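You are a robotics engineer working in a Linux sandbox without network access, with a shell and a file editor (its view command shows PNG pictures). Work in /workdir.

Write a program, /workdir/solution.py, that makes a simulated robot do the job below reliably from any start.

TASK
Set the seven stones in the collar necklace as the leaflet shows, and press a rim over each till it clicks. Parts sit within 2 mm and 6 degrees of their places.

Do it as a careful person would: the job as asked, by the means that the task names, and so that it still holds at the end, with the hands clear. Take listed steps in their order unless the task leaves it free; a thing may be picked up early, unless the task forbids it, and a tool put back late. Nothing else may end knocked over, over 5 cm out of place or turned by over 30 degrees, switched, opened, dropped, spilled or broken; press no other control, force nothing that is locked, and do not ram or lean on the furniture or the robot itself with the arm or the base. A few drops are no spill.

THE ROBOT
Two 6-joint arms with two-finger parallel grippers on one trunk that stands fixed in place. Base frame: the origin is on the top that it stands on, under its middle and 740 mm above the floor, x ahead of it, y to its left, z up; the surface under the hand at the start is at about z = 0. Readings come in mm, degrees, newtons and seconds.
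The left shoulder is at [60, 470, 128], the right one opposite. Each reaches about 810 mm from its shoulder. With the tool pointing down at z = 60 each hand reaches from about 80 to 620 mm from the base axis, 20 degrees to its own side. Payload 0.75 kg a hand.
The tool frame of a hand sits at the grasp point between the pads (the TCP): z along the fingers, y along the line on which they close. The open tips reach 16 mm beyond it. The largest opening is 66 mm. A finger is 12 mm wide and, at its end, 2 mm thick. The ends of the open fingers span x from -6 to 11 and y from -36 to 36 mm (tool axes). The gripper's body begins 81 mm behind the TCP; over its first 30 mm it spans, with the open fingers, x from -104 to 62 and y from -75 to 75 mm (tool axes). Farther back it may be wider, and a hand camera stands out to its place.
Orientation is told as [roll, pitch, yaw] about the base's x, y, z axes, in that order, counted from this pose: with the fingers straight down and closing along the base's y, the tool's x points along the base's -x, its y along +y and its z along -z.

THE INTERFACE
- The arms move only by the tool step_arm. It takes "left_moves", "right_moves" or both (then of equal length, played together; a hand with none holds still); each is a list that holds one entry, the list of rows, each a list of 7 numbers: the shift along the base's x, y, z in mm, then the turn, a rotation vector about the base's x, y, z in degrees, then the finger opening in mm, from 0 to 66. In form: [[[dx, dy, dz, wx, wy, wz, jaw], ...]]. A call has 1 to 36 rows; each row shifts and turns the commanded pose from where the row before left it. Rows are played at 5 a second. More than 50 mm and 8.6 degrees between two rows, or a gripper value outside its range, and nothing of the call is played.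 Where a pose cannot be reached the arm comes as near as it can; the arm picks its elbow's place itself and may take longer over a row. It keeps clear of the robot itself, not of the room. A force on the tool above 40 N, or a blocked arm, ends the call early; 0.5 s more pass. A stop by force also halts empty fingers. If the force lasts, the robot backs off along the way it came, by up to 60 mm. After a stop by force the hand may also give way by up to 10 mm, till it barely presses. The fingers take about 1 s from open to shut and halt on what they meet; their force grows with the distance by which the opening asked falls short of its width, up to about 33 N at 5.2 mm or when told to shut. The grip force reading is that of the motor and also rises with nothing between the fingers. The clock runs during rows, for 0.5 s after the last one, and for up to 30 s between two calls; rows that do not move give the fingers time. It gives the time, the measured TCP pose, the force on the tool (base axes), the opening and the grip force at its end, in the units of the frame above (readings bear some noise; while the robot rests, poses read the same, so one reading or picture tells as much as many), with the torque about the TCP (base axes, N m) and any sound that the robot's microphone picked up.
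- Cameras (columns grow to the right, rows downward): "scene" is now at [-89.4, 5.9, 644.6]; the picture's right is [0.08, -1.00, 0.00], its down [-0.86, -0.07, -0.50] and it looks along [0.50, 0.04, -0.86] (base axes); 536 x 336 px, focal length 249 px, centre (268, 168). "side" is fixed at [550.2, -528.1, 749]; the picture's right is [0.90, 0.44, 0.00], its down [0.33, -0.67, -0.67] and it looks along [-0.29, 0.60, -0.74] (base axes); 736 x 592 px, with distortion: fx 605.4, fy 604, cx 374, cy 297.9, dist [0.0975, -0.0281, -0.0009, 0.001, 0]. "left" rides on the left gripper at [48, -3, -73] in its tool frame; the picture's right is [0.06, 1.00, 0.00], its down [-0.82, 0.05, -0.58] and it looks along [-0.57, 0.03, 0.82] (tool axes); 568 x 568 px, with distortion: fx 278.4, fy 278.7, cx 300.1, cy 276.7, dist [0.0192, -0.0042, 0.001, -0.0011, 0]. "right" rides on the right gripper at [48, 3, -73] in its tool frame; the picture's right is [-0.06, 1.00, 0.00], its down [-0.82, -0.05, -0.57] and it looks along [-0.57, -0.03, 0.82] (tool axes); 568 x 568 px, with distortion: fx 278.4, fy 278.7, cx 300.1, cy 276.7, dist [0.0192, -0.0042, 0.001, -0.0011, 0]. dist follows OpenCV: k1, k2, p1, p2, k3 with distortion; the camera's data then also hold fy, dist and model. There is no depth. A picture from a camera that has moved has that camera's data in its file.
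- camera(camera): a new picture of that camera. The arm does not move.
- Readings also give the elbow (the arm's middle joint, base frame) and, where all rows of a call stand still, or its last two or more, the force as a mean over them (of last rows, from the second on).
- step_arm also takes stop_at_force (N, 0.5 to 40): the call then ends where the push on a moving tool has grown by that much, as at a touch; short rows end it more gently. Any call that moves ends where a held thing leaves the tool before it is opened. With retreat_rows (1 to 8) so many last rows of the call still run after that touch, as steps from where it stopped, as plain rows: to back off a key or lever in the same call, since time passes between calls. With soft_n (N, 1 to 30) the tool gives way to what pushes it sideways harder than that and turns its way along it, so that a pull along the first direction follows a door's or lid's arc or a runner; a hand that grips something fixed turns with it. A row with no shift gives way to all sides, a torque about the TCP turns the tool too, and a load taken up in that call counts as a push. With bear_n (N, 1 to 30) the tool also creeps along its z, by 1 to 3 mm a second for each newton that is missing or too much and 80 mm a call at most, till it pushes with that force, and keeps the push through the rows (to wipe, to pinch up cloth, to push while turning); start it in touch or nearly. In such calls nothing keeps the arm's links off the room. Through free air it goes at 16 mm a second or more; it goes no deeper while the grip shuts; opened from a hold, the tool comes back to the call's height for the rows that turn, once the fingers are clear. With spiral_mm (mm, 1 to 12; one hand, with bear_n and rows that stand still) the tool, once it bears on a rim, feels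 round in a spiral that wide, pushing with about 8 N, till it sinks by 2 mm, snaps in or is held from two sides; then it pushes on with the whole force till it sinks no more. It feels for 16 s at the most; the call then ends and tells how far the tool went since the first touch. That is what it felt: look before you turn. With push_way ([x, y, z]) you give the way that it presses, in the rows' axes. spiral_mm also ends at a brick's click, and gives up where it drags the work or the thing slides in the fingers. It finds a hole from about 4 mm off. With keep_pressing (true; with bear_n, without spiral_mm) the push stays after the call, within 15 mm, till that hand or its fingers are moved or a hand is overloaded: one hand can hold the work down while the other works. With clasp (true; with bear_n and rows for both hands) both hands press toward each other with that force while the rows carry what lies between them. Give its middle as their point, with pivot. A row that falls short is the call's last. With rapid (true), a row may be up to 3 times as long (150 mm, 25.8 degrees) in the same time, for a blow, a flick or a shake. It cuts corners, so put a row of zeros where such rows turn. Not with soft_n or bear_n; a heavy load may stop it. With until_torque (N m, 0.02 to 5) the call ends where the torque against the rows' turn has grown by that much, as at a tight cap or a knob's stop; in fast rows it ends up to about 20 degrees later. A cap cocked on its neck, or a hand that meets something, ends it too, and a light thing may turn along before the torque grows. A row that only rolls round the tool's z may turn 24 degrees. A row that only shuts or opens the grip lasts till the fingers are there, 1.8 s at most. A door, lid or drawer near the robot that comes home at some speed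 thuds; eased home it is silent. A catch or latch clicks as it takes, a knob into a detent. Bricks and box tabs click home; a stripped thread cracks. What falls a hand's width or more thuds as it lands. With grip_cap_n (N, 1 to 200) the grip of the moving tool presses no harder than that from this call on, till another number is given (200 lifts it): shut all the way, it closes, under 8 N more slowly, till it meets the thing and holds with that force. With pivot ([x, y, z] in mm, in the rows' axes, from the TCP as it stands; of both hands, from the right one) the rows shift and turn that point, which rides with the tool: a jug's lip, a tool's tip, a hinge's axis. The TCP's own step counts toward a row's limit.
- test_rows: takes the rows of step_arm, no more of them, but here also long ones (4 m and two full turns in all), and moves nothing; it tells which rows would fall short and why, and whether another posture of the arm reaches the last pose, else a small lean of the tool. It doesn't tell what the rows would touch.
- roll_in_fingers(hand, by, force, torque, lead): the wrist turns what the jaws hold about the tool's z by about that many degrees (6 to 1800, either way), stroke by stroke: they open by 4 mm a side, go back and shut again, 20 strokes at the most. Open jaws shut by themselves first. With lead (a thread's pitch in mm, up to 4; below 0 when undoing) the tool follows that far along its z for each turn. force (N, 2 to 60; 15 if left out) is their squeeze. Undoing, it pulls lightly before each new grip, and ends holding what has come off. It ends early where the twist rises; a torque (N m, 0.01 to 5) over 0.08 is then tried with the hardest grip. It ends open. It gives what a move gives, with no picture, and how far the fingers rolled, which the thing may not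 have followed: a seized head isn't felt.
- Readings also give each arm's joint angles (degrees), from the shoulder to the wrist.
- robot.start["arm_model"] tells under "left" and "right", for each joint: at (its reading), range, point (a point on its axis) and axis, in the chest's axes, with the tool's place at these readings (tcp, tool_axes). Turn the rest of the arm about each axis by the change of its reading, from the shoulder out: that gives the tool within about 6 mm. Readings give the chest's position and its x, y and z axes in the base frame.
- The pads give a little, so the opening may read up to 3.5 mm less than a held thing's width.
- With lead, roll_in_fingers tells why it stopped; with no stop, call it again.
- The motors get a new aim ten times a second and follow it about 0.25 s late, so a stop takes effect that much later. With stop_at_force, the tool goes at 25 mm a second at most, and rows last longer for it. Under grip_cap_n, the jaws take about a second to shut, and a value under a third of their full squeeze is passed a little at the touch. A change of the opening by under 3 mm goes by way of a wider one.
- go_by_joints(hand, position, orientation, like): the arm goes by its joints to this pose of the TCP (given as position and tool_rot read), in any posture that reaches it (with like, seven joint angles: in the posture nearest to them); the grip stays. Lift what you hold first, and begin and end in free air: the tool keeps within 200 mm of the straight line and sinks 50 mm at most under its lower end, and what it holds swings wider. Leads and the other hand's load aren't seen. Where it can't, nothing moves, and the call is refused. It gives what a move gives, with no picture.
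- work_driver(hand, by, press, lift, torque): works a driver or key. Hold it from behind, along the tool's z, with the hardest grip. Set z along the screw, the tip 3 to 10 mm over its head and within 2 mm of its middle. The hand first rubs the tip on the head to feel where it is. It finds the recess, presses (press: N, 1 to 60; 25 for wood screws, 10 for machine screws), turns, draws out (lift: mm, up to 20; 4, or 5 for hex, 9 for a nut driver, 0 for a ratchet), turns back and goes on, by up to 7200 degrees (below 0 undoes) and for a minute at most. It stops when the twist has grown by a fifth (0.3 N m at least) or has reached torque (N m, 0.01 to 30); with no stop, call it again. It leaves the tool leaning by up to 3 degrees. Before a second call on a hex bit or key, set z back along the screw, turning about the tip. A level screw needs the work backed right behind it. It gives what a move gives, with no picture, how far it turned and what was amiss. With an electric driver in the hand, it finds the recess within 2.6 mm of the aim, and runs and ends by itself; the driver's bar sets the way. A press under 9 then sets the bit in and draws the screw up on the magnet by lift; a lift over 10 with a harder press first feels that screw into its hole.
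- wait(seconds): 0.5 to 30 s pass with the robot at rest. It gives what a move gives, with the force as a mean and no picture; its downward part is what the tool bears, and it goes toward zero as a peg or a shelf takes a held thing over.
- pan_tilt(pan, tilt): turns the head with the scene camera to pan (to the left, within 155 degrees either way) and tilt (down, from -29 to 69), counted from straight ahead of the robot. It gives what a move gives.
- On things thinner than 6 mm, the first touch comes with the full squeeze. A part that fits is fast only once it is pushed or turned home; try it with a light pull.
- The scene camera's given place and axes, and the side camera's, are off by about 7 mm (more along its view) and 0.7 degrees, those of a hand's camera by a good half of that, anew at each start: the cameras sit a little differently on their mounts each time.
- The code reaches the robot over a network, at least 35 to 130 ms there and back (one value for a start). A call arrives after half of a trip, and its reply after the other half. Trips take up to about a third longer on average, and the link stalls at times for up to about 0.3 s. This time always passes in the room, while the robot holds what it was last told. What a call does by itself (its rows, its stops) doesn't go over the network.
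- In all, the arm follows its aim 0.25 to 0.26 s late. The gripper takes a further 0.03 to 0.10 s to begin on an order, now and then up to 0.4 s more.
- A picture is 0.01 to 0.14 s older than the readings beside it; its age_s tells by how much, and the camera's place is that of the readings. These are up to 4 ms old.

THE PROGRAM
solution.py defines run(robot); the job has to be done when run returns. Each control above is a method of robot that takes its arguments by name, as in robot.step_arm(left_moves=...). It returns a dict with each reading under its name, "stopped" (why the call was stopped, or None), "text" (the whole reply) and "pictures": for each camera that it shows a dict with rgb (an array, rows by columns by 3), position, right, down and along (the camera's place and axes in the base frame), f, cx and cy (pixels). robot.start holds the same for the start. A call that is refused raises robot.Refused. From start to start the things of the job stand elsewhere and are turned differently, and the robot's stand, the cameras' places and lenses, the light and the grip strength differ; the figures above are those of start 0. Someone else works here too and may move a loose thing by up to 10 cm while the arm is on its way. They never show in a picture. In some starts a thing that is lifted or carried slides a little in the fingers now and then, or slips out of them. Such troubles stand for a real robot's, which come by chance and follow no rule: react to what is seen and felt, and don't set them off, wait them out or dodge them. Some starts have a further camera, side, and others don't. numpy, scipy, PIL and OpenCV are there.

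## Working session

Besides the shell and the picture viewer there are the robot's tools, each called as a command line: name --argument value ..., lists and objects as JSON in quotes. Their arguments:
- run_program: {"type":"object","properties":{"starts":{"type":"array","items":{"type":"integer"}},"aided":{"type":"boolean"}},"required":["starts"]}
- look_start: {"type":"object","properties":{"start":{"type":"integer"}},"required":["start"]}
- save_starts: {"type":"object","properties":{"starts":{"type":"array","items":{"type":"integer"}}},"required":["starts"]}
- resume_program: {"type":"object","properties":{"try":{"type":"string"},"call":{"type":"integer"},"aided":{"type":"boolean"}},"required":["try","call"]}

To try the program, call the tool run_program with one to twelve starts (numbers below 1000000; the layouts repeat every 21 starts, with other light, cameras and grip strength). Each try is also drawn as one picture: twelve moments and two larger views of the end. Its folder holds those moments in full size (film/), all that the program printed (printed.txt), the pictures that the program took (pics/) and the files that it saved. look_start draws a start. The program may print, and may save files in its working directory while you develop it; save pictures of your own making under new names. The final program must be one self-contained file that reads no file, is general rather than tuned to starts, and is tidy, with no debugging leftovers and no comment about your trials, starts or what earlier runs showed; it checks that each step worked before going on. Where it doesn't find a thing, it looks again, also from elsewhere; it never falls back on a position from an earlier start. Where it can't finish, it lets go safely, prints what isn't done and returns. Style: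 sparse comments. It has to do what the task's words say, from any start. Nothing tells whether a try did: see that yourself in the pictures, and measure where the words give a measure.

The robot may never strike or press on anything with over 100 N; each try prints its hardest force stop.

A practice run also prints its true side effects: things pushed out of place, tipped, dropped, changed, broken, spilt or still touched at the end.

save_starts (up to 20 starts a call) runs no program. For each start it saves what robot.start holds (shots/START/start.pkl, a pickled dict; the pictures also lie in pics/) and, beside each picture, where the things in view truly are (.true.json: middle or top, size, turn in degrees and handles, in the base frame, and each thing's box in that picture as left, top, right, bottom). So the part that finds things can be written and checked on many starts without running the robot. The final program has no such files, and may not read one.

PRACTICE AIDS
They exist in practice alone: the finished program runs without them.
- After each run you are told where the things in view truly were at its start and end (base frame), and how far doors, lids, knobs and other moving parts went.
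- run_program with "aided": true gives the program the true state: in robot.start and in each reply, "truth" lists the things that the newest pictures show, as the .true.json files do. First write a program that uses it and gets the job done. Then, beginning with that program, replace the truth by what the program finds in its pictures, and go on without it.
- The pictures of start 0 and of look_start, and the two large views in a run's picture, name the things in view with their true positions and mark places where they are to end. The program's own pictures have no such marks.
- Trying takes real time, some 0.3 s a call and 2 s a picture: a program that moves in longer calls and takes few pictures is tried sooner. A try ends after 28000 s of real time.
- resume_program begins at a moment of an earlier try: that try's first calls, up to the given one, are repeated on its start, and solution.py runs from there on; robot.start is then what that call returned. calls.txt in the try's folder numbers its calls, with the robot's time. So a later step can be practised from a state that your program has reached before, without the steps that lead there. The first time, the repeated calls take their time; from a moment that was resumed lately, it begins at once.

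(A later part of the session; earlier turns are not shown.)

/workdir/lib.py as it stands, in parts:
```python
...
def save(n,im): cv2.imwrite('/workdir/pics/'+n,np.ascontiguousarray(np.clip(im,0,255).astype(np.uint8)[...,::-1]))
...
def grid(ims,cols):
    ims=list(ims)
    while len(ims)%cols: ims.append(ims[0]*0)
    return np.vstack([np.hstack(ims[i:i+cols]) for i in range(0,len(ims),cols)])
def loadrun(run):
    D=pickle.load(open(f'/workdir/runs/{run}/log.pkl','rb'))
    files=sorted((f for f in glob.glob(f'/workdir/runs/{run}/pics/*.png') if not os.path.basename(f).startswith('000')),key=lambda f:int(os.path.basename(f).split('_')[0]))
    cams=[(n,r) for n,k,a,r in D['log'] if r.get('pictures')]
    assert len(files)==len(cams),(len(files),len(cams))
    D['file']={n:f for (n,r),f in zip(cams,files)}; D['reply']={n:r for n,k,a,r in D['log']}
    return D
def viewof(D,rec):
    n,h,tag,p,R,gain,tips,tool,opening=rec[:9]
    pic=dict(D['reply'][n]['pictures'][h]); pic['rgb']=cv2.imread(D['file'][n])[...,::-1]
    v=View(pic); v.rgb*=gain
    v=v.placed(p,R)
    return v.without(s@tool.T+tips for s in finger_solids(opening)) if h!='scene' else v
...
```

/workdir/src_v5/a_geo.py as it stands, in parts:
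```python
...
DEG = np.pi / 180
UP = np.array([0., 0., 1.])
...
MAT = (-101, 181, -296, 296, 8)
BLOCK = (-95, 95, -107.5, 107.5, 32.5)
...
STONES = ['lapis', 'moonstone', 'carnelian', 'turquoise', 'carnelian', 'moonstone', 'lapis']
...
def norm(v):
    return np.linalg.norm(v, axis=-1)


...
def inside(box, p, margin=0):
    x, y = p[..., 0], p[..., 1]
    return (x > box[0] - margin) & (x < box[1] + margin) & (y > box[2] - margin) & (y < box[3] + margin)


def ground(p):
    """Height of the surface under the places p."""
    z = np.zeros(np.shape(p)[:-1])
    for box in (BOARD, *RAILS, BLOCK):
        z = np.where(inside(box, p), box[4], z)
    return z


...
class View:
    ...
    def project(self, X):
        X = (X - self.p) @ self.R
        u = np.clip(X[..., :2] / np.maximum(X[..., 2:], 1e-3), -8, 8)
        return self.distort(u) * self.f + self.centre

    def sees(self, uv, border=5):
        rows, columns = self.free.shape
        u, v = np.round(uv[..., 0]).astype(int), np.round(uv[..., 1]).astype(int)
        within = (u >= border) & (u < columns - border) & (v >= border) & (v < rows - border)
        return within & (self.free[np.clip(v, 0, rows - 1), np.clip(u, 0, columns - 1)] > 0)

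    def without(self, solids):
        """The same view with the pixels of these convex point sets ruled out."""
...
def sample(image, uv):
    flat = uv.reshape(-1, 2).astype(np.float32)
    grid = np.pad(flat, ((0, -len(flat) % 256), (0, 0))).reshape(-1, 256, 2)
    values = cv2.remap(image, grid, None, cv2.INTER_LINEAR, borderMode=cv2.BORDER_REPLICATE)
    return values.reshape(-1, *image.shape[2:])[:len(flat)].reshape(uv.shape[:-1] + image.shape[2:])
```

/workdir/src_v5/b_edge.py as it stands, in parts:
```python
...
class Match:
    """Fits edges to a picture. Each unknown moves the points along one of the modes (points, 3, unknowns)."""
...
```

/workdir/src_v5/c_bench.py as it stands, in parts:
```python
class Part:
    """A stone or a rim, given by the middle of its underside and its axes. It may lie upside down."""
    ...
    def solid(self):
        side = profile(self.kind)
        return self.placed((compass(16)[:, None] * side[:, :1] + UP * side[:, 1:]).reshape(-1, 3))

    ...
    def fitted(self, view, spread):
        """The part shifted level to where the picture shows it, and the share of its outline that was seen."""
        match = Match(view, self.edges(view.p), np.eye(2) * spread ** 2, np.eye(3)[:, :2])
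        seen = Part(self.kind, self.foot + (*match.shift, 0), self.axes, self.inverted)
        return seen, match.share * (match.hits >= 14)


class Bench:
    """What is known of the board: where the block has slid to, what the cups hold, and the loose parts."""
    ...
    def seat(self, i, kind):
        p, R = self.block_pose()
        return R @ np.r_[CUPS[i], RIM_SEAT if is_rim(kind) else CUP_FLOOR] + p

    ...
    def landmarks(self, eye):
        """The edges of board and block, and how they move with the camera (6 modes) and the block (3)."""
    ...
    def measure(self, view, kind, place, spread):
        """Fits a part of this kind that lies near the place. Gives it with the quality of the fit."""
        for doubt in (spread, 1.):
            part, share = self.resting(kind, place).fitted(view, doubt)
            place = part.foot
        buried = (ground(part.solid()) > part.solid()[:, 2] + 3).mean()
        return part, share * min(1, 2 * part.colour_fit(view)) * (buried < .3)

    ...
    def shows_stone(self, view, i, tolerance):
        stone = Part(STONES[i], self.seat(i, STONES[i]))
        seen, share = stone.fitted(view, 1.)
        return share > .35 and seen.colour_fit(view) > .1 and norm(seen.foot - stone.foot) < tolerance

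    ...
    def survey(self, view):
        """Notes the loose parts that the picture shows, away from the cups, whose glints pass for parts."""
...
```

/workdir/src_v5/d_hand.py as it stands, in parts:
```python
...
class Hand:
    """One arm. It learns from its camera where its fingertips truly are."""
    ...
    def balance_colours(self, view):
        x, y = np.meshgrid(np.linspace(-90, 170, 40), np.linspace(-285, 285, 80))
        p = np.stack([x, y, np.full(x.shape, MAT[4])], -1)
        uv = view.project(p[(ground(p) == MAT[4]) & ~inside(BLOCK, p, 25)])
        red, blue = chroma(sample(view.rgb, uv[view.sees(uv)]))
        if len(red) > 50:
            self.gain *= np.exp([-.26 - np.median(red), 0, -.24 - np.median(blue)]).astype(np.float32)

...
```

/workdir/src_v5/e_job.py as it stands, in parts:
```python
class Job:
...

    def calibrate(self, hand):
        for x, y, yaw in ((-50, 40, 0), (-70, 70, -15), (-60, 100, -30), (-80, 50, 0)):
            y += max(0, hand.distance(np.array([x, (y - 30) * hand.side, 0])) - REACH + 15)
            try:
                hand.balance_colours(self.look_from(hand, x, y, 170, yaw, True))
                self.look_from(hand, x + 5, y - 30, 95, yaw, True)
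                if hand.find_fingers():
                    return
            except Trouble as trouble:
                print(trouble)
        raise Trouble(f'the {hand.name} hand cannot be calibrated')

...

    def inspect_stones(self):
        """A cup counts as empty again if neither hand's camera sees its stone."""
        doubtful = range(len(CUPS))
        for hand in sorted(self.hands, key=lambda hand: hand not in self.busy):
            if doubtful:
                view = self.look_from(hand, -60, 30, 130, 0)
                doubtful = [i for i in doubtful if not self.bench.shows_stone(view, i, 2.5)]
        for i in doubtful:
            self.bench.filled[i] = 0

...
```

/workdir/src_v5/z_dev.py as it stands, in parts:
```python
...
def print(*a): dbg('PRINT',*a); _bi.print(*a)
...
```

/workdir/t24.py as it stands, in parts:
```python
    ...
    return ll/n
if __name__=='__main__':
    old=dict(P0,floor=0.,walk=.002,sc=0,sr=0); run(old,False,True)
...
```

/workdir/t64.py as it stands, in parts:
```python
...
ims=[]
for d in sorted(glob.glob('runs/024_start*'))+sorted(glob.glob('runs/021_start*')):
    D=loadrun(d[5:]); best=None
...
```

save_starts --starts '[1020,1021,1022,1023,1024,1025,1026,1027,1028,1029,1030,1031,1032,1033,1034,1035,1036,1037,1038,1039]'

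```text
shots/1020: start.pkl, pics/000_scene.true.json, pics/000_right.true.json, pics/000_left.true.json, pics/000_side.true.json
shots/1021: start.pkl, pics/000_scene.true.json, pics/000_right.true.json, pics/000_left.true.json, pics/000_side.true.json
shots/1022: start.pkl, pics/000_scene.true.json, pics/000_right.true.json, pics/000_left.true.json, pics/000_side.true.json
shots/1023: start.pkl, pics/000_scene.true.json, pics/000_right.true.json, pics/000_left.true.json, pics/000_side.true.json
shots/1024: start.pkl, pics/000_scene.true.json, pics/000_right.true.json, pics/000_left.true.json, pics/000_side.true.json
shots/1025: start.pkl, pics/000_scene.true.json, pics/000_right.true.json, pics/000_left.true.json, pics/000_side.true.json
shots/1026: start.pkl, pics/000_scene.true.json, pics/000_right.true.json, pics/000_left.true.json, pics/000_side.true.json
shots/1027: start.pkl, pics/000_scene.true.json, pics/000_right.true.json, pics/000_left.true.json, pics/000_side.true.json
shots/1028: start.pkl, pics/000_scene.true.json, pics/000_right.true.json, pics/000_left.true.json, pics/000_side.true.json
shots/1029: start.pkl, pics/000_scene.true.json, pics/000_right.true.json, pics/000_left.true.json, pics/000_side.true.json
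shots/1030: start.pkl, pics/000_scene.true.json, pics/000_right.true.json, pics/000_left.true.json, pics/000_side.true.json
shots/1031: start.pkl, pics/000_scene.true.json, pics/000_right.true.json, pics/000_left.true.json, pics/000_side.true.json
shots/1032: start.pkl, pics/000_scene.true.json, pics/000_right.true.json, pics/000_left.true.json, pics/000_side.true.json
shots/1033: start.pkl, pics/000_scene.true.json, pics/000_right.true.json, pics/000_left.true.json, pics/000_side.true.json
shots/1034: start.pkl, pics/000_scene.true.json, pics/000_right.true.json, pics/000_left.true.json, pics/000_side.true.json
shots/1035: start.pkl, pics/000_scene.true.json, pics/000_right.true.json, pics/000_left.true.json, pics/000_side.true.json
shots/1036: start.pkl, pics/000_scene.true.json, pics/000_right.true.json, pics/000_left.true.json, pics/000_side.true.json
shots/1037: start.pkl, pics/000_scene.true.json, pics/000_right.true.json, pics/000_left.true.json, pics/000_side.true.json
shots/1038: start.pkl, pics/000_scene.true.json, pics/000_right.true.json, pics/000_left.true.json, pics/000_side.true.json
shots/1039: start.pkl, pics/000_scene.true.json, pics/000_right.true.json, pics/000_left.true.json, pics/000_side.true.json
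```

```bash
cd /workdir; cat > t72.py <<'E'
from lib import *
rows=[]
for d in sorted(glob.glob('shots/*')):
    s=int(d.split('/')[-1])
    if s<1000: continue
    rows.append((s,*[int(cv2.imread(f'{d}/pics/000_{h}.png').mean()) for h in('left','right','scene')]))
a=np.array(rows); print(len(a)); 
for k in (1,2,3): print(np.sort(a[:,k]), a[np.argsort(a[:,k])[[0,1,-2,-1]],0])
E
python t72.py
```

```text
40
[ 85  95  96  97  98  99 100 101 101 102 103 104 104 105 106 107 110 110 110 111 111 111 111 114 114 115 116 121 121 122 125 126 130 132 133 134 134 136 140 155] [1039 1010 1003 1017]
[ 89  95  95  97  98  99  99 100 101 101 101 101 103 103 104 104 105 105 105 106 107 111 111 111 112 112 116 118 118 120 120 121 122 123 123 123 125 126 129 132] [1007 1015 1013 1008]
[ 99 104 104 104 108 108 109 110 111 112 112 115 115 116 116 116 116 120 120 121 121 122 122 124 124 125 127 128 131 136 137 141 141 142 143 143 145 147 153 159] [1015 1011 1029 1002]
```

```bash
cd /workdir; cat ed.py mk.sh final.sh sm.sh; cat > t73.py <<'E'
from lib import *
a=cv2.imread('runs/027_start109/pics/018_left.png')[...,::-1]
b=cv2.imread('runs/027_start109/pics/006_right.png')[...,::-1]
def lin(x): x=x/255.; return np.where(x<.04045,x/12.92,((x+.055)/1.055)**2.4)
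def srgb(x): x=np.clip(x,0,1); return 255*np.where(x<.0031308,x*12.92,1.055*x**(1/2.4)-.055)
c=cv2.imread('runs/027_start109/pics/013_right.png')[...,::-1]
save('s109.png',grid([a,srgb(lin(b)*9),srgb(lin(c)*7)],3))
for n,im in(('over',a),('norm',b)): print(n,np.median(im[500:560,5:60].reshape(-1,3),0))
E
python t73.py
```

```text
def sub(f,a,b,n=1):
    s=open(f).read(); assert s.count(a)>=1,(f,a); open(f,'w').write(s.replace(a,b) if n==0 else s.replace(a,b,n))
A,B,C,D,E,Z=['/workdir/src/'+x for x in('a_geo.py','b_edge.py','c_bench.py','d_hand.py','e_job.py','z_dev.py')]
#!/bin/bash
cd /workdir; cat src/[a-z]_*.py $1 > solution.py; python -m py_compile solution.py
#!/bin/bash
cd /workdir; python - <<'P'
import glob
parts=[open(f).read().strip('\n') for f in sorted(glob.glob('src/[a-y]_*.py'))]
open('solution.py','w').write('\n\n\n'.join(parts)+'\n')
P
python -m py_compile solution.py
#!/bin/bash
for d in runs/$1_start*; do echo "$(basename $d | cut -d_ -f2): $(grep -hE 'PRINT' $d/dev.txt | sed 's/PRINT //' | cut -c1-90 | uniq -c | sed 's/^ *//; s/^1 //' | tr '\n' '|') room $(grep -h '  room' $d/dev.txt | awk '{print $2}' | sort -n | head -2 | tr '\n' ' ')"; done
over [98. 87. 73.]
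norm [34. 29. 23.]
```

View /workdir/pics/s109.png

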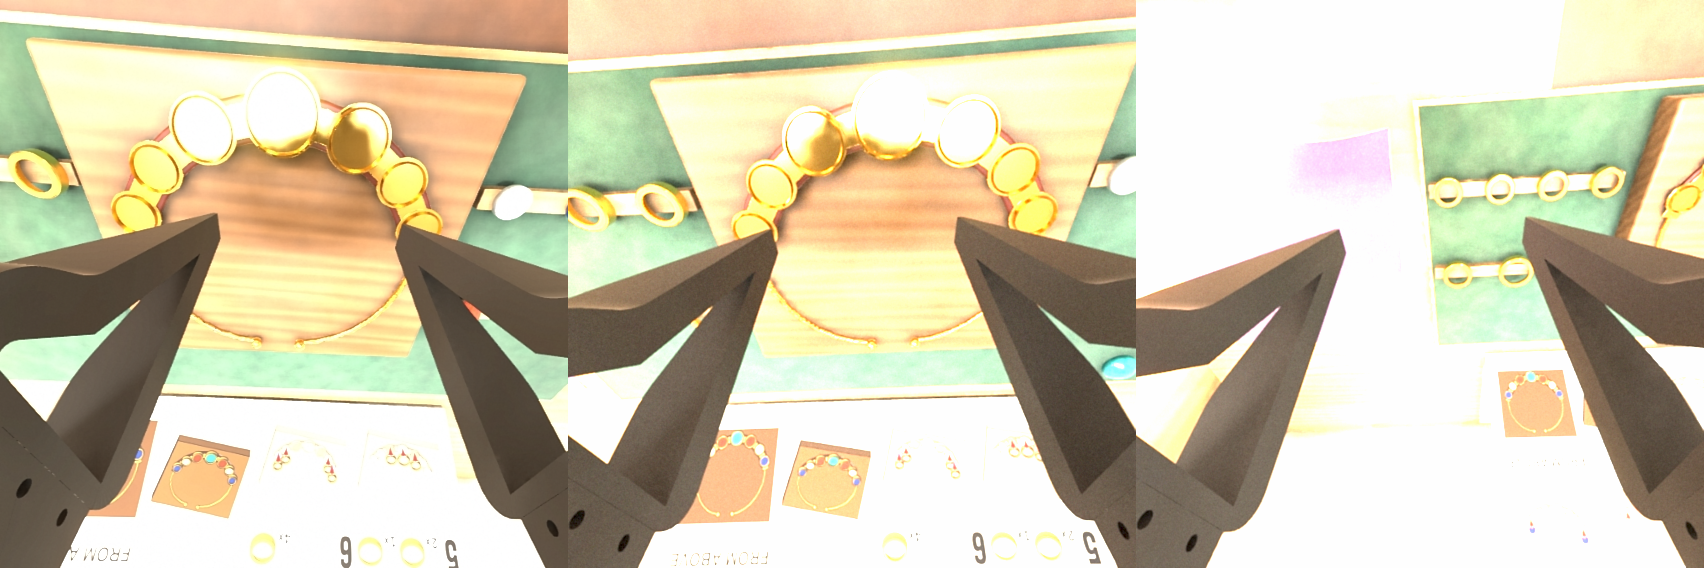

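```bash
cd /workdir; ls runs | sed 's/_start.*//' | uniq -c | tail -8; cat > t74.py <<'E'
from lib import *
import sys
from collections import defaultdict
def lin(x): x=x/255.; return np.where(x<.04045,x/12.92,((x+.055)/1.055)**2.4)
def srgb(x): x=np.clip(x,0,1); return 255*np.where(x<.0031308,x*12.92,1.055*x**(1/2.4)-.055)
def washed(D,rec,k,gain):
    v=viewof(D,(*rec[:5],np.ones(3,np.float32),*rec[6:]))
    v.rgb=np.round(srgb(lin(v.rgb)*k)).astype(np.float32)*gain
    return v
def P(d):
    p=Part.__new__(Part); p.__dict__=dict(d); return p
def benchof(rec):
    b=Bench(); b.block=rec[10].copy(); b.filled=list(rec[11]); b.loose=[P(d) for d in rec[12]]; b.block_spread=np.diag([.7,.7,.3*DEG])**2
    b.pole=np.array([-400,0,0.]); return b
def gainof(D,h,k):
    rec=next(r for r in D['views'] if r[1]==h)
    H=Hand.__new__(Hand); H.gain=np.ones(3,np.float32); H.balance_colours(washed(D,rec,k,H.gain)); return H.gain
def loc(v,b,rec):
    if rec[9]: v=v.without([P(rec[9]).solid()])
    e,m=b.landmarks(v.p)
    M=Match(v,e,block_diag(np.diag(np.repeat([1.,.3*DEG],3))**2,b.block_spread),m)
    return M, M.modes[0]*0, M.shift[:3]+np.cross(M.shift[3:6],rec[6]-v.p)
if __name__=='__main__':
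  k=float(sys.argv[1]); S=defaultdict(list)
  for run in sorted(glob.glob('runs/024_start*'))[:int(sys.argv[2])]:
    D=loadrun(run[5:]); G={h:gainof(D,h,k) for h in('left','right')}
    V=D['views']
    for j,rec in enumerate(V):
        v=viewof(D,rec); w=washed(D,rec,k,G[rec[1]]); b=benchof(rec)
        if j%2==0:
            M0,_,s0=loc(v,b,rec); M1,_,s1=loc(w,b,rec)
            rel=lambda M,s: s+(np.r_[M.shift[6:8],0]+np.cross(UP*M.shift[8],rec[6]) if rec[2]=='insert' else 0)
            d=rel(M1,s1)-rel(M0,s0)
            S['loc '+rec[2]].append((M0.share,M1.share,norm(d[:2]),abs(d[2])))
        if rec[2]=='pick':
            prev=[P(d) for d in V[j-1][12]]
            c=[p for p in prev if norm((p.foot-rec[6])[:2])<8]
            if c:
                p=c[0]; a,qa=b.measure(v,p.kind,p.foot,2.5); c,qc=b.measure(w,p.kind,p.foot,2.5)
                S['sight '+p.kind].append((qa,qc,norm(a.foot-c.foot),0))
        if rec[2]=='insert' and rec[9] and V[j-1][2]=='pick':
            p=P(rec[9]); a,qa=p.fitted(v,1.2); c,qc=p.fitted(w,1.2)
            S['load '+p.kind].append((qa,qc,norm(a.foot-c.foot),0))
        if rec[2]=='insert' and not rec[9]:
            i=min(range(7),key=lambda i:norm((b.seat(i,'lapis')-rec[6])[:2]))
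            p=Part(STONES[i],b.seat(i,'lapis')); a,qa=p.fitted(v,1.); c,qc=p.fitted(w,1.)
            S['shows '+p.kind].append((qa,qc,norm(a.foot-c.foot),b.shows_stone(w,i,1.5)))
        if rec[2]=='inspect_stones':
            S['inspect'].append((sum(b.shows_stone(v,i,2.5) for i in range(7)),sum(b.shows_stone(w,i,2.5) for i in range(7)),0,0))
        if rec[2] in('calibrate','search') and abs(rec[6][1])>150:
            b.loose=[]; b.survey(v); A=b.loose; b.loose=[]; b.survey(w)
            ok=[p for p in b.loose if any(q.kind==p.kind and norm(q.foot-p.foot)<4 for q in A)]
            print(run[5:],rec[0],rec[1],len(A),len(ok),'missed',[q.kind for q in A if not any(q.kind==p.kind and norm(q.foot-p.foot)<4 for p in b.loose)],'false',[(p.kind,*p.foot.round().tolist()) for p in b.loose if p not in ok])
  for n in sorted(S):
    a=np.array(S[n],float); print('%-22s n=%3d'%(n,len(a)),'norm',np.percentile(a[:,0],[0,50]),'wash',np.percentile(a[:,1],[0,10,50]),'d',np.percentile(a[:,2],[50,90,100]),np.percentile(a[:,3],[0,50,90,100]))
E
time python t74.py 8 6
```

```text
      3 020
     12 021
      4 022
      4 023
     12 024
     10 025
      6 026
     12 027
024_start79 11 right 6 1 missed ['small rim', 'small rim', 'medium rim', 'large rim', 'small rim'] false [('moonstone', 53.0, -268.0, 16.0), ('moonstone', -39.0, -183.0, 16.0), ('moonstone', -39.0, -137.0, 16.0), ('moonstone', -34.0, -252.0, 16.0), ('moonstone', -34.0, -162.0, 16.0)]
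024_start79 21 left 6 0 missed ['lapis', 'moonstone', 'turquoise', 'lapis', 'carnelian', 'moonstone'] false []
024_start79 23 right 7 2 missed ['small rim', 'small rim', 'large rim', 'medium rim', 'medium rim'] false [('small rim', 53.0, -144.0, 16.0), ('moonstone', -35.0, -252.0, 16.0), ('moonstone', -34.0, -206.0, 16.0), ('moonstone', -36.0, -180.0, 16.0), ('moonstone', -87.0, -31.0, 35.0), ('small rim', 192.0, -43.0, 7.0)]
024_start79 26 left 7 2 missed ['moonstone', 'lapis', 'lapis', 'carnelian', 'carnelian'] false [('moonstone', 53.0, 246.0, 16.0)]
024_start80 11 right 6 0 missed ['small rim', 'small rim', 'small rim', 'small rim', 'medium rim', 'large rim'] false [('large rim', 51.0, -209.0, 16.0), ('small rim', -39.0, -185.0, 16.0), ('small rim', -40.0, -230.0, 16.0), ('small rim', -40.0, -276.0, 16.0), ('medium rim', 51.0, -269.0, 16.0), ('small rim', -37.0, -141.0, 16.0)]
024_start80 21 left 6 0 missed ['lapis', 'moonstone', 'lapis', 'carnelian', 'moonstone', 'turquoise'] false []
024_start80 23 right 7 1 missed ['small rim', 'small rim', 'small rim', 'medium rim', 'large rim', 'medium rim'] false [('medium rim', 51.0, -267.0, 16.0), ('small rim', 53.0, -145.0, 16.0), ('large rim', 51.0, -206.0, 16.0), ('small rim', -40.0, -139.0, 16.0)]
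024_start80 26 left 7 0 missed ['moonstone', 'moonstone', 'lapis', 'lapis', 'carnelian', 'carnelian', 'turquoise'] false []
024_start81 11 right 6 0 missed ['small rim', 'small rim', 'medium rim', 'small rim', 'small rim', 'large rim'] false [('moonstone', -39.0, -230.0, 16.0), ('moonstone', 55.0, -269.0, 16.0), ('moonstone', -37.0, -275.0, 16.0), ('moonstone', -35.0, -252.0, 16.0), ('moonstone', -34.0, -162.0, 16.0)]
024_start81 21 left 6 2 missed ['moonstone', 'turquoise', 'lapis', 'carnelian'] false [('moonstone', -3.0, 100.0, 35.0), ('moonstone', -87.0, 100.0, 32.0)]
024_start81 23 right 7 5 missed ['large rim', 'medium rim'] false [('moonstone', 55.0, -143.0, 16.0), ('moonstone', -35.0, -206.0, 16.0), ('moonstone', -35.0, -160.0, 16.0), ('moonstone', -38.0, -252.0, 16.0), ('small rim', 48.0, -205.0, 14.0), ('moonstone', 53.0, -179.0, 16.0), ('moonstone', 74.0, -99.0, 32.0), ('small rim', 191.0, -41.0, 7.0)]
024_start81 26 left 7 5 missed ['carnelian', 'carnelian'] false [('moonstone', -86.0, 26.0, 35.0), ('small rim', 195.0, 40.0, 6.0)]
024_start82 11 right 6 4 missed ['small rim', 'medium rim'] false [('moonstone', 53.0, -269.0, 16.0), ('moonstone', -35.0, -162.0, 16.0), ('moonstone', -35.0, -252.0, 16.0), ('moonstone', -35.0, -206.0, 16.0), ('moonstone', -36.0, -181.0, 16.0), ('moonstone', 183.0, -216.0, 7.0), ('moonstone', 183.0, -189.0, 7.0)]
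024_start82 21 left 6 3 missed ['moonstone', 'lapis', 'carnelian'] false []
024_start82 23 right 7 7 missed [] false [('moonstone', -35.0, -160.0, 16.0), ('moonstone', -34.0, -206.0, 16.0), ('moonstone', 184.0, -189.0, 6.0), ('moonstone', 183.0, -142.0, 7.0), ('small rim', 197.0, -41.0, 5.0), ('moonstone', 183.0, -280.0, 7.0)]
024_start82 26 left 7 5 missed ['carnelian', 'carnelian'] false [('moonstone', -86.0, 29.0, 37.0), ('small rim', 193.0, 48.0, 6.0), ('moonstone', 183.0, 230.0, 7.0), ('moonstone', 182.0, 260.0, 7.0)]
024_start84 11 right 6 6 missed [] false [('moonstone', -34.0, -252.0, 16.0), ('moonstone', -34.0, -162.0, 16.0), ('moonstone', 182.0, -165.0, 7.0)]
024_start84 21 left 6 4 missed ['lapis', 'carnelian'] false [('moonstone', 184.0, 276.0, 6.0), ('moonstone', 183.0, 250.0, 7.0), ('moonstone', 185.0, 150.0, 6.0)]
024_start84 23 right 7 5 missed ['medium rim', 'large rim'] false [('moonstone', 50.0, -204.0, 16.0), ('moonstone', -39.0, -252.0, 16.0), ('large rim', 52.0, -144.0, 16.0), ('moonstone', 53.0, -170.0, 16.0), ('moonstone', -34.0, -206.0, 16.0), ('moonstone', 182.0, -244.0, 7.0), ('moonstone', 182.0, -144.0, 7.0), ('moonstone', 182.0, -108.0, 7.0)]
024_start84 26 left 7 5 missed ['carnelian', 'carnelian'] false [('moonstone', 52.0, 166.0, 16.0), ('moonstone', 184.0, 230.0, 6.0)]
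024_start85 11 right 6 0 missed ['small rim', 'small rim', 'small rim', 'small rim', 'medium rim', 'large rim'] false []
024_start85 21 left 6 0 missed ['lapis', 'moonstone', 'lapis', 'carnelian', 'moonstone', 'turquoise'] false [('moonstone', -3.0, 100.0, 35.0)]
024_start85 23 right 7 0 missed ['small rim', 'small rim', 'small rim', 'small rim', 'medium rim', 'medium rim', 'large rim'] false []
024_start85 26 left 7 2 missed ['lapis', 'lapis', 'carnelian', 'carnelian', 'turquoise'] false []
inspect                n=  8 norm [6. 7.] wash [1.  2.4 6.5] d [0. 0. 0.] [0. 0. 0. 0.]
load carnelian         n= 12 norm [0.86 0.93] wash [0.86 0.86 0.93] d [0.03 0.09 0.11] [0. 0. 0. 0.]
load lapis             n= 12 norm [0.85 0.94] wash [0.71 0.83 0.91] d [0.06 0.15 0.17] [0. 0. 0. 0.]
load large rim         n=  6 norm [0.69 0.72] wash [0.63 0.65 0.67] d [0.05 0.11 0.14] [0. 0. 0. 0.]
load medium rim        n= 12 norm [0.52 0.61] wash [0.54 0.55 0.61] d [0.08 0.17 0.49] [0. 0. 0. 0.]
load moonstone         n= 12 norm [0.79 0.91] wash [0.51 0.54 0.83] d [0.18 0.34 0.43] [0. 0. 0. 0.]
load small rim         n= 24 norm [0.65 0.75] wash [0.68 0.7  0.78] d [0.07 0.11 0.17] [0. 0. 0. 0.]
load turquoise         n=  6 norm [0.91 0.94] wash [0.76 0.81 0.92] d [0.45 0.75 0.9 ] [0. 0. 0. 0.]
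loc calibrate          n= 18 norm [0.57 0.86] wash [0.1  0.19 0.36] d [0.15 0.75 0.96] [0.01 0.09 0.31 0.7 ]
loc insert             n=109 norm [0.38 0.68] wash [0.13 0.23 0.39] d [0.16 0.46 1.48] [0.   0.19 0.82 1.3 ]
loc inspect_stones     n=  5 norm [0.85 0.85] wash [0.18 0.24 0.37] d [0.35 0.61 0.66] [0.15 0.27 1.15 1.64]
loc pick               n= 56 norm [0.38 0.58] wash [0.11 0.14 0.25] d [0.21 0.76 1.88] [0.01 0.24 1.03 2.42]
loc put_down           n= 10 norm [0.42 0.53] wash [0.16 0.21 0.3 ] d [0.32 0.57 0.98] [0.02 0.09 0.44 1.23]
loc search             n=  6 norm [0.59 0.85] wash [0.25 0.27 0.43] d [0.15 0.69 0.77] [0.02 0.1  0.32 0.43]
shows carnelian        n= 12 norm [0.84 0.94] wash [0.67 0.78 0.96] d [0.15 0.67 0.85] [0. 1. 1. 1.]
shows lapis            n= 12 norm [0.92 0.98] wash [0.89 0.95 0.98] d [0.04 0.25 0.95] [1. 1. 1. 1.]
shows moonstone        n= 12 norm [0.86 0.95] wash [0.66 0.68 0.91] d [0.2  0.79 0.9 ] [0. 1. 1. 1.]
shows turquoise        n=  6 norm [0.94 0.98] wash [0.94 0.95 0.98] d [0.1  0.36 0.41] [1. 1. 1. 1.]
sight carnelian        n= 12 norm [0.95 0.99] wash [0.13 0.21 0.98] d [0.05 0.32 0.55] [0. 0. 0. 0.]
sight lapis            n= 12 norm [0.91 0.98] wash [0.34 0.5  0.98] d [0.01 0.18 0.31] [0. 0. 0. 0.]
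sight large rim        n=  6 norm [0.63 0.73] wash [0.66 0.69 0.75] d [0.11 0.2  0.26] [0. 0. 0. 0.]
sight medium rim       n= 12 norm [0.55 0.66] wash [0.65 0.68 0.73] d [0.17 0.51 0.88] [0. 0. 0. 0.]
sight moonstone        n= 12 norm [0.97 1.  ] wash [0.01 0.06 0.91] d [0.06 0.42 0.47] [0. 0. 0. 0.]
sight small rim        n= 24 norm [0.63 0.74] wash [0.56 0.6  0.72] d [0.16 0.41 0.92] [0. 0. 0. 0.]
sight turquoise        n=  5 norm [0.94 0.97] wash [0.52 0.65 0.97] d [0.01 0.36 0.46] [0. 0. 0. 0.]
real	2m9.778s
user	4m5.889s
sys	0m0.495s
```

```bash
cd /workdir; cat > t75.py <<'E'
from t74 import *
def mat(view):
    x, y = np.meshgrid(np.linspace(-90, 170, 40), np.linspace(-285, 285, 80))
    p = np.stack([x, y, np.full(x.shape, MAT[4])], -1)
    uv = view.project(p[(ground(p) == MAT[4]) & ~inside(BLOCK, p, 25)])
    return np.median(sample(view.rgb, uv[view.sees(uv)]),0)
seen={}
for run in sorted(glob.glob('runs/*_start*'),reverse=True):
    s=int(run.split('start')[1])
    if s in seen or not os.path.exists(run+'/log.pkl'): continue
    try:
        D=loadrun(run[5:]); out=[]
        for h in('left','right'):
            rec=next(r for r in D['views'] if r[1]==h and r[2]=='calibrate'); last=[r for r in D['views'] if r[1]==h][-1]
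            out.append((*mat(washed(D,rec,1,np.ones(3,np.float32))),*last[5][[0,2]]))
        seen[s]=out
    except Exception as e: pass
a=np.array([o for v in seen.values() for o in v]); print(len(a)); print(np.percentile(a,[0,5,25,50,75,95,100],axis=0))
im=cv2.imread('runs/027_start109/pics/016_left.png')[...,::-1]; print(np.median(im[60:130,400:560].reshape(-1,3),0),np.median(im[170:220,380:500].reshape(-1,3),0))
E
python t75.py; (python t74.py 2 6 > /tmp/k2 & python t74.py 4 6 > /tmp/k4; wait); cut -c1-200 /tmp/k2; cut -c1-200 /tmp/k4
```

```text
190
[[ 63.53  83.09  64.32   0.83   0.9 ]
 [ 68.84  88.64  67.06   0.92   0.93]
 [ 76.38  98.02  76.92   0.95   0.96]
 [ 81.97 105.04  83.26   0.98   0.99]
 [ 88.83 113.12  88.92   1.     1.02]
 [100.7  127.69 100.65   1.03   1.04]
 [119.83 154.17 121.27   1.09   1.09]]
[171. 220. 175.] [188. 245. 197.]
024_start79 11 right 6 6 missed [] false []
024_start79 21 left 6 6 missed [] false [('moonstone', 133.0, 313.0, 0.0)]
024_start79 23 right 7 7 missed [] false []
024_start79 26 left 7 7 missed [] false []
024_start80 11 right 6 6 missed [] false []
024_start80 21 left 6 6 missed [] false [('moonstone', 133.0, 312.0, 0.0)]
024_start80 23 right 7 7 missed [] false []
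024_start80 26 left 7 7 missed [] false [('small rim', 192.0, 74.0, 5.0), ('medium rim', 188.0, 139.0, 6.0), ('small rim', 193.0, 22.0, 5.0)]
024_start81 11 right 6 6 missed [] false [('moonstone', -35.0, -207.0, 16.0)]
024_start81 21 left 6 6 missed [] false [('moonstone', 133.0, 312.0, 0.0)]
024_start81 23 right 7 7 missed [] false []
024_start81 26 left 7 7 missed [] false []
024_start82 11 right 6 6 missed [] false []
024_start82 21 left 6 6 missed [] false []
024_start82 23 right 7 7 missed [] false []
024_start82 26 left 7 7 missed [] false []
024_start84 11 right 6 6 missed [] false []
024_start84 21 left 6 6 missed [] false []
024_start84 23 right 7 7 missed [] false []
024_start84 26 left 7 7 missed [] false []
024_start85 11 right 6 6 missed [] false [('moonstone', 184.0, -173.0, 6.0), ('moonstone', -35.0, -252.0, 16.0), ('moonstone', -34.0, -162.0, 16.0), ('moonstone', 185.0, -131.0, 6.0), ('moonstone', 18
024_start85 21 left 6 6 missed [] false [('moonstone', 133.0, 312.0, 0.0)]
024_start85 23 right 7 7 missed [] false [('moonstone', 184.0, -183.0, 6.0), ('moonstone', 184.0, -118.0, 6.0), ('moonstone', 184.0, -138.0, 6.0), ('moonstone', -35.0, -160.0, 16.0), ('moonstone', 184
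024_start85 26 left 7 7 missed [] false [('small rim', 193.0, 36.0, 6.0)]
inspect                n=  8 norm [6. 7.] wash [6. 6. 7.] d [0. 0. 0.] [0. 0. 0. 0.]
load carnelian         n= 12 norm [0.86 0.93] wash [0.81 0.86 0.93] d [0.   0.03 0.07] [0. 0. 0. 0.]
load lapis             n= 12 norm [0.85 0.94] wash [0.83 0.88 0.93] d [0.01 0.03 0.03] [0. 0. 0. 0.]
load large rim         n=  6 norm [0.69 0.72] wash [0.66 0.67 0.7 ] d [0.01 0.02 0.02] [0. 0. 0. 0.]
load medium rim        n= 12 norm [0.52 0.61] wash [0.51 0.52 0.6 ] d [0.01 0.03 0.04] [0. 0. 0. 0.]
load moonstone         n= 12 norm [0.79 0.91] wash [0.74 0.8  0.93] d [0.01 0.01 0.03] [0. 0. 0. 0.]
load small rim         n= 24 norm [0.65 0.75] wash [0.65 0.69 0.74] d [0.01 0.01 0.02] [0. 0. 0. 0.]
load turquoise         n=  6 norm [0.91 0.94] wash [0.91 0.91 0.94] d [0.02 0.04 0.06] [0. 0. 0. 0.]
loc calibrate          n= 18 norm [0.57 0.86] wash [0.25 0.44 0.81] d [0.05 0.14 0.21] [0.   0.03 0.08 0.08]
loc insert             n=109 norm [0.38 0.68] wash [0.3  0.44 0.59] d [0.03 0.08 0.22] [0.   0.04 0.13 0.3 ]
loc inspect_stones     n=  5 norm [0.85 0.85] wash [0.66 0.71 0.84] d [0.03 0.11 0.15] [0.   0.01 0.03 0.04]
loc pick               n= 56 norm [0.38 0.58] wash [0.26 0.32 0.45] d [0.05 0.18 0.49] [0.   0.04 0.23 0.51]
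loc put_down           n= 10 norm [0.42 0.53] wash [0.34 0.35 0.45] d [0.07 0.23 0.35] [0.   0.06 0.12 0.33]
loc search             n=  6 norm [0.59 0.85] wash [0.43 0.51 0.71] d [0.07 0.23 0.27] [0.   0.01 0.11 0.14]
shows carnelian        n= 12 norm [0.84 0.94] wash [0.84 0.86 0.96] d [0.04 0.06 0.31] [1. 1. 1. 1.]
shows lapis            n= 12 norm [0.92 0.98] wash [0.91 0.95 0.98] d [0.   0.04 0.15] [1. 1. 1. 1.]
shows moonstone        n= 12 norm [0.86 0.95] wash [0.84 0.88 0.92] d [0.01 0.03 0.61] [1. 1. 1. 1.]
shows turquoise        n=  6 norm [0.94 0.98] wash [0.92 0.95 0.98] d [0.02 0.08 0.12] [1. 1. 1. 1.]
sight carnelian        n= 12 norm [0.95 0.99] wash [0.97 0.97 0.99] d [0.   0.01 0.03] [0. 0. 0. 0.]
sight lapis            n= 12 norm [0.91 0.98] wash [0.91 0.92 0.98] d [0.01 0.02 0.03] [0. 0. 0. 0.]
sight large rim        n=  6 norm [0.63 0.73] wash [0.74 0.75 0.79] d [0.05 0.07 0.08] [0. 0. 0. 0.]
sight medium rim       n= 12 norm [0.55 0.66] wash [0.64 0.67 0.71] d [0.07 0.25 0.27] [0. 0. 0. 0.]
sight moonstone        n= 12 norm [0.97 1.  ] wash [0.97 0.97 1.  ] d [0.   0.05 0.08] [0. 0. 0. 0.]
sight small rim        n= 24 norm [0.63 0.74] wash [0.69 0.7  0.75] d [0.06 0.19 0.71] [0. 0. 0. 0.]
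sight turquoise        n=  5 norm [0.94 0.97] wash [0.94 0.95 1.  ] d [0.   0.   0.01] [0. 0. 0. 0.]
024_start79 11 right 6 6 missed [] false [('moonstone', 183.0, -166.0, 7.0), ('moonstone', 185.0, -132.0, 6.0), ('moonstone', -39.0, -252.0, 16.0), ('moonstone', -34.0, -162.0, 16.0), ('moonstone', 18
024_start79 21 left 6 3 missed ['moonstone', 'lapis', 'carnelian'] false [('moonstone', 53.0, 247.0, 16.0)]
024_start79 23 right 7 7 missed [] false [('moonstone', 183.0, -159.0, 7.0), ('moonstone', 183.0, -69.0, 7.0), ('moonstone', 183.0, -85.0, 7.0), ('moonstone', 184.0, -48.0, 6.0), ('moonstone', -40.0, 
024_start79 26 left 7 5 missed ['carnelian', 'carnelian'] false [('moonstone', 183.0, 116.0, 6.0), ('moonstone', 184.0, 90.0, 6.0), ('moonstone', 183.0, 41.0, 6.0), ('moonstone', 184.0, 142.0, 6.0)]
024_start80 11 right 6 6 missed [] false [('moonstone', 182.0, -186.0, 7.0), ('moonstone', 183.0, -154.0, 7.0), ('moonstone', 184.0, -137.0, 6.0), ('moonstone', -35.0, -206.0, 16.0), ('moonstone', -35
024_start80 21 left 6 3 missed ['lapis', 'carnelian', 'turquoise'] false [('moonstone', 184.0, 171.0, 6.0), ('moonstone', 183.0, 145.0, 7.0), ('moonstone', 53.0, 247.0, 16.0)]
024_start80 23 right 7 6 missed ['medium rim'] false [('moonstone', 53.0, -145.0, 16.0), ('moonstone', 183.0, -113.0, 7.0), ('moonstone', 183.0, -143.0, 7.0), ('moonstone', 183.0, -55.0, 7.0), ('moons
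024_start80 26 left 7 4 missed ['carnelian', 'carnelian', 'turquoise'] false [('moonstone', 184.0, 118.0, 6.0), ('moonstone', 53.0, 166.0, 16.0), ('moonstone', 53.0, 207.0, 16.0), ('moonstone', 53.0, 
024_start81 11 right 6 6 missed [] false [('moonstone', -35.0, -252.0, 16.0), ('moonstone', -34.0, -162.0, 16.0), ('moonstone', 185.0, -161.0, 6.0), ('moonstone', -35.0, -206.0, 16.0), ('moonstone', 4
024_start81 21 left 6 5 missed ['carnelian'] false [('moonstone', 186.0, 144.0, 5.0)]
024_start81 23 right 7 7 missed [] false [('moonstone', -35.0, -160.0, 16.0), ('small rim', 194.0, -46.0, 5.0), ('small rim', 191.0, -112.0, 6.0), ('moonstone', 184.0, -183.0, 6.0), ('moonstone', 184.
024_start81 26 left 7 5 missed ['carnelian', 'carnelian'] false [('moonstone', 185.0, 46.0, 5.0), ('moonstone', 185.0, 88.0, 5.0), ('moonstone', 186.0, 119.0, 6.0), ('moonstone', 187.0, 165.0, 5.0)]
024_start82 11 right 6 6 missed [] false [('moonstone', -35.0, -162.0, 16.0), ('moonstone', -35.0, -252.0, 16.0), ('moonstone', -35.0, -206.0, 16.0)]
024_start82 21 left 6 6 missed [] false [('moonstone', 133.0, 313.0, 0.0)]
024_start82 23 right 7 7 missed [] false []
024_start82 26 left 7 7 missed [] false [('moonstone', -35.0, 159.0, 16.0), ('small rim', 195.0, 45.0, 5.0)]
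024_start84 11 right 6 6 missed [] false [('moonstone', -39.0, -252.0, 16.0)]
024_start84 21 left 6 6 missed [] false [('moonstone', 133.0, 312.0, 0.0)]
024_start84 23 right 7 7 missed [] false []
024_start84 26 left 7 7 missed [] false []
024_start85 11 right 6 2 missed ['small rim', 'small rim', 'medium rim', 'large rim'] false [('moonstone', -39.0, -229.0, 16.0), ('moonstone', -35.0, -252.0, 16.0), ('moonstone', -34.0, -162.0, 16.0),
024_start85 21 left 6 5 missed ['carnelian'] false [('moonstone', -2.0, 100.0, 35.0), ('small rim', 194.0, 130.0, 6.0), ('moonstone', 183.0, 255.0, 7.0)]
024_start85 23 right 7 3 missed ['small rim', 'small rim', 'medium rim', 'large rim'] false [('moonstone', 54.0, -143.0, 16.0), ('moonstone', -35.0, -160.0, 16.0), ('moonstone', -33.0, -252.0, 16.0), 
024_start85 26 left 7 5 missed ['carnelian', 'carnelian'] false [('moonstone', 185.0, 45.0, 6.0), ('moonstone', 53.0, 246.0, 16.0), ('moonstone', 185.0, 211.0, 6.0), ('moonstone', 185.0, 121.0, 6.0), 
inspect                n=  8 norm [6. 7.] wash [6.  6.7 7. ] d [0. 0. 0.] [0. 0. 0. 0.]
load carnelian         n= 12 norm [0.86 0.93] wash [0.86 0.86 0.93] d [0.01 0.06 0.08] [0. 0. 0. 0.]
load lapis             n= 12 norm [0.85 0.94] wash [0.78 0.88 0.92] d [0.02 0.08 0.1 ] [0. 0. 0. 0.]
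load large rim         n=  6 norm [0.69 0.72] wash [0.68 0.68 0.69] d [0.03 0.04 0.04] [0. 0. 0. 0.]
load medium rim        n= 12 norm [0.52 0.61] wash [0.53 0.53 0.59] d [0.03 0.09 0.33] [0. 0. 0. 0.]
load moonstone         n= 12 norm [0.79 0.91] wash [0.62 0.76 0.9 ] d [0.06 0.13 0.19] [0. 0. 0. 0.]
load small rim         n= 24 norm [0.65 0.75] wash [0.64 0.7  0.74] d [0.02 0.04 0.06] [0. 0. 0. 0.]
load turquoise         n=  6 norm [0.91 0.94] wash [0.91 0.92 0.96] d [0.17 0.22 0.24] [0. 0. 0. 0.]
loc calibrate          n= 18 norm [0.57 0.86] wash [0.23 0.25 0.68] d [0.24 0.44 0.55] [0.03 0.1  0.24 0.34]
loc insert             n=109 norm [0.38 0.68] wash [0.25 0.4  0.5 ] d [0.07 0.19 0.48] [0.   0.09 0.3  0.74]
loc inspect_stones     n=  5 norm [0.85 0.85] wash [0.4  0.44 0.52] d [0.11 0.34 0.44] [0.04 0.15 0.32 0.4 ]
loc pick               n= 56 norm [0.38 0.58] wash [0.21 0.24 0.36] d [0.14 0.35 1.26] [0.   0.11 0.43 1.87]
loc put_down           n= 10 norm [0.42 0.53] wash [0.31 0.32 0.38] d [0.13 0.34 0.38] [0.01 0.1  0.34 0.37]
loc search             n=  6 norm [0.59 0.85] wash [0.42 0.43 0.49] d [0.22 0.43 0.45] [0.03 0.08 0.25 0.32]
shows carnelian        n= 12 norm [0.84 0.94] wash [0.77 0.85 0.95] d [0.08 0.11 0.66] [1. 1. 1. 1.]
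shows lapis            n= 12 norm [0.92 0.98] wash [0.92 0.95 0.98] d [0.01 0.06 0.06] [1. 1. 1. 1.]
shows moonstone        n= 12 norm [0.86 0.95] wash [0.81 0.88 0.93] d [0.04 0.11 0.71] [1. 1. 1. 1.]
shows turquoise        n=  6 norm [0.94 0.98] wash [0.98 0.98 1.  ] d [0.06 0.08 0.08] [1. 1. 1. 1.]
sight carnelian        n= 12 norm [0.95 0.99] wash [0.94 0.95 0.99] d [0.02 0.09 0.32] [0. 0. 0. 0.]
sight lapis            n= 12 norm [0.91 0.98] wash [0.86 0.94 0.98] d [0.02 0.04 0.08] [0. 0. 0. 0.]
sight large rim        n=  6 norm [0.63 0.73] wash [0.77 0.77 0.79] d [0.1  0.13 0.14] [0. 0. 0. 0.]
sight medium rim       n= 12 norm [0.55 0.66] wash [0.72 0.72 0.73] d [0.14 0.26 0.47] [0. 0. 0. 0.]
sight moonstone        n= 12 norm [0.97 1.  ] wash [0.69 0.78 1.  ] d [0.03 0.11 0.12] [0. 0. 0. 0.]
sight small rim        n= 24 norm [0.63 0.74] wash [0.64 0.68 0.75] d [0.1  0.35 0.71] [0. 0. 0. 0.]
sight turquoise        n=  5 norm [0.94 0.97] wash [0.94 0.95 0.97] d [0.01 0.09 0.14] [0. 0. 0. 0.]
```

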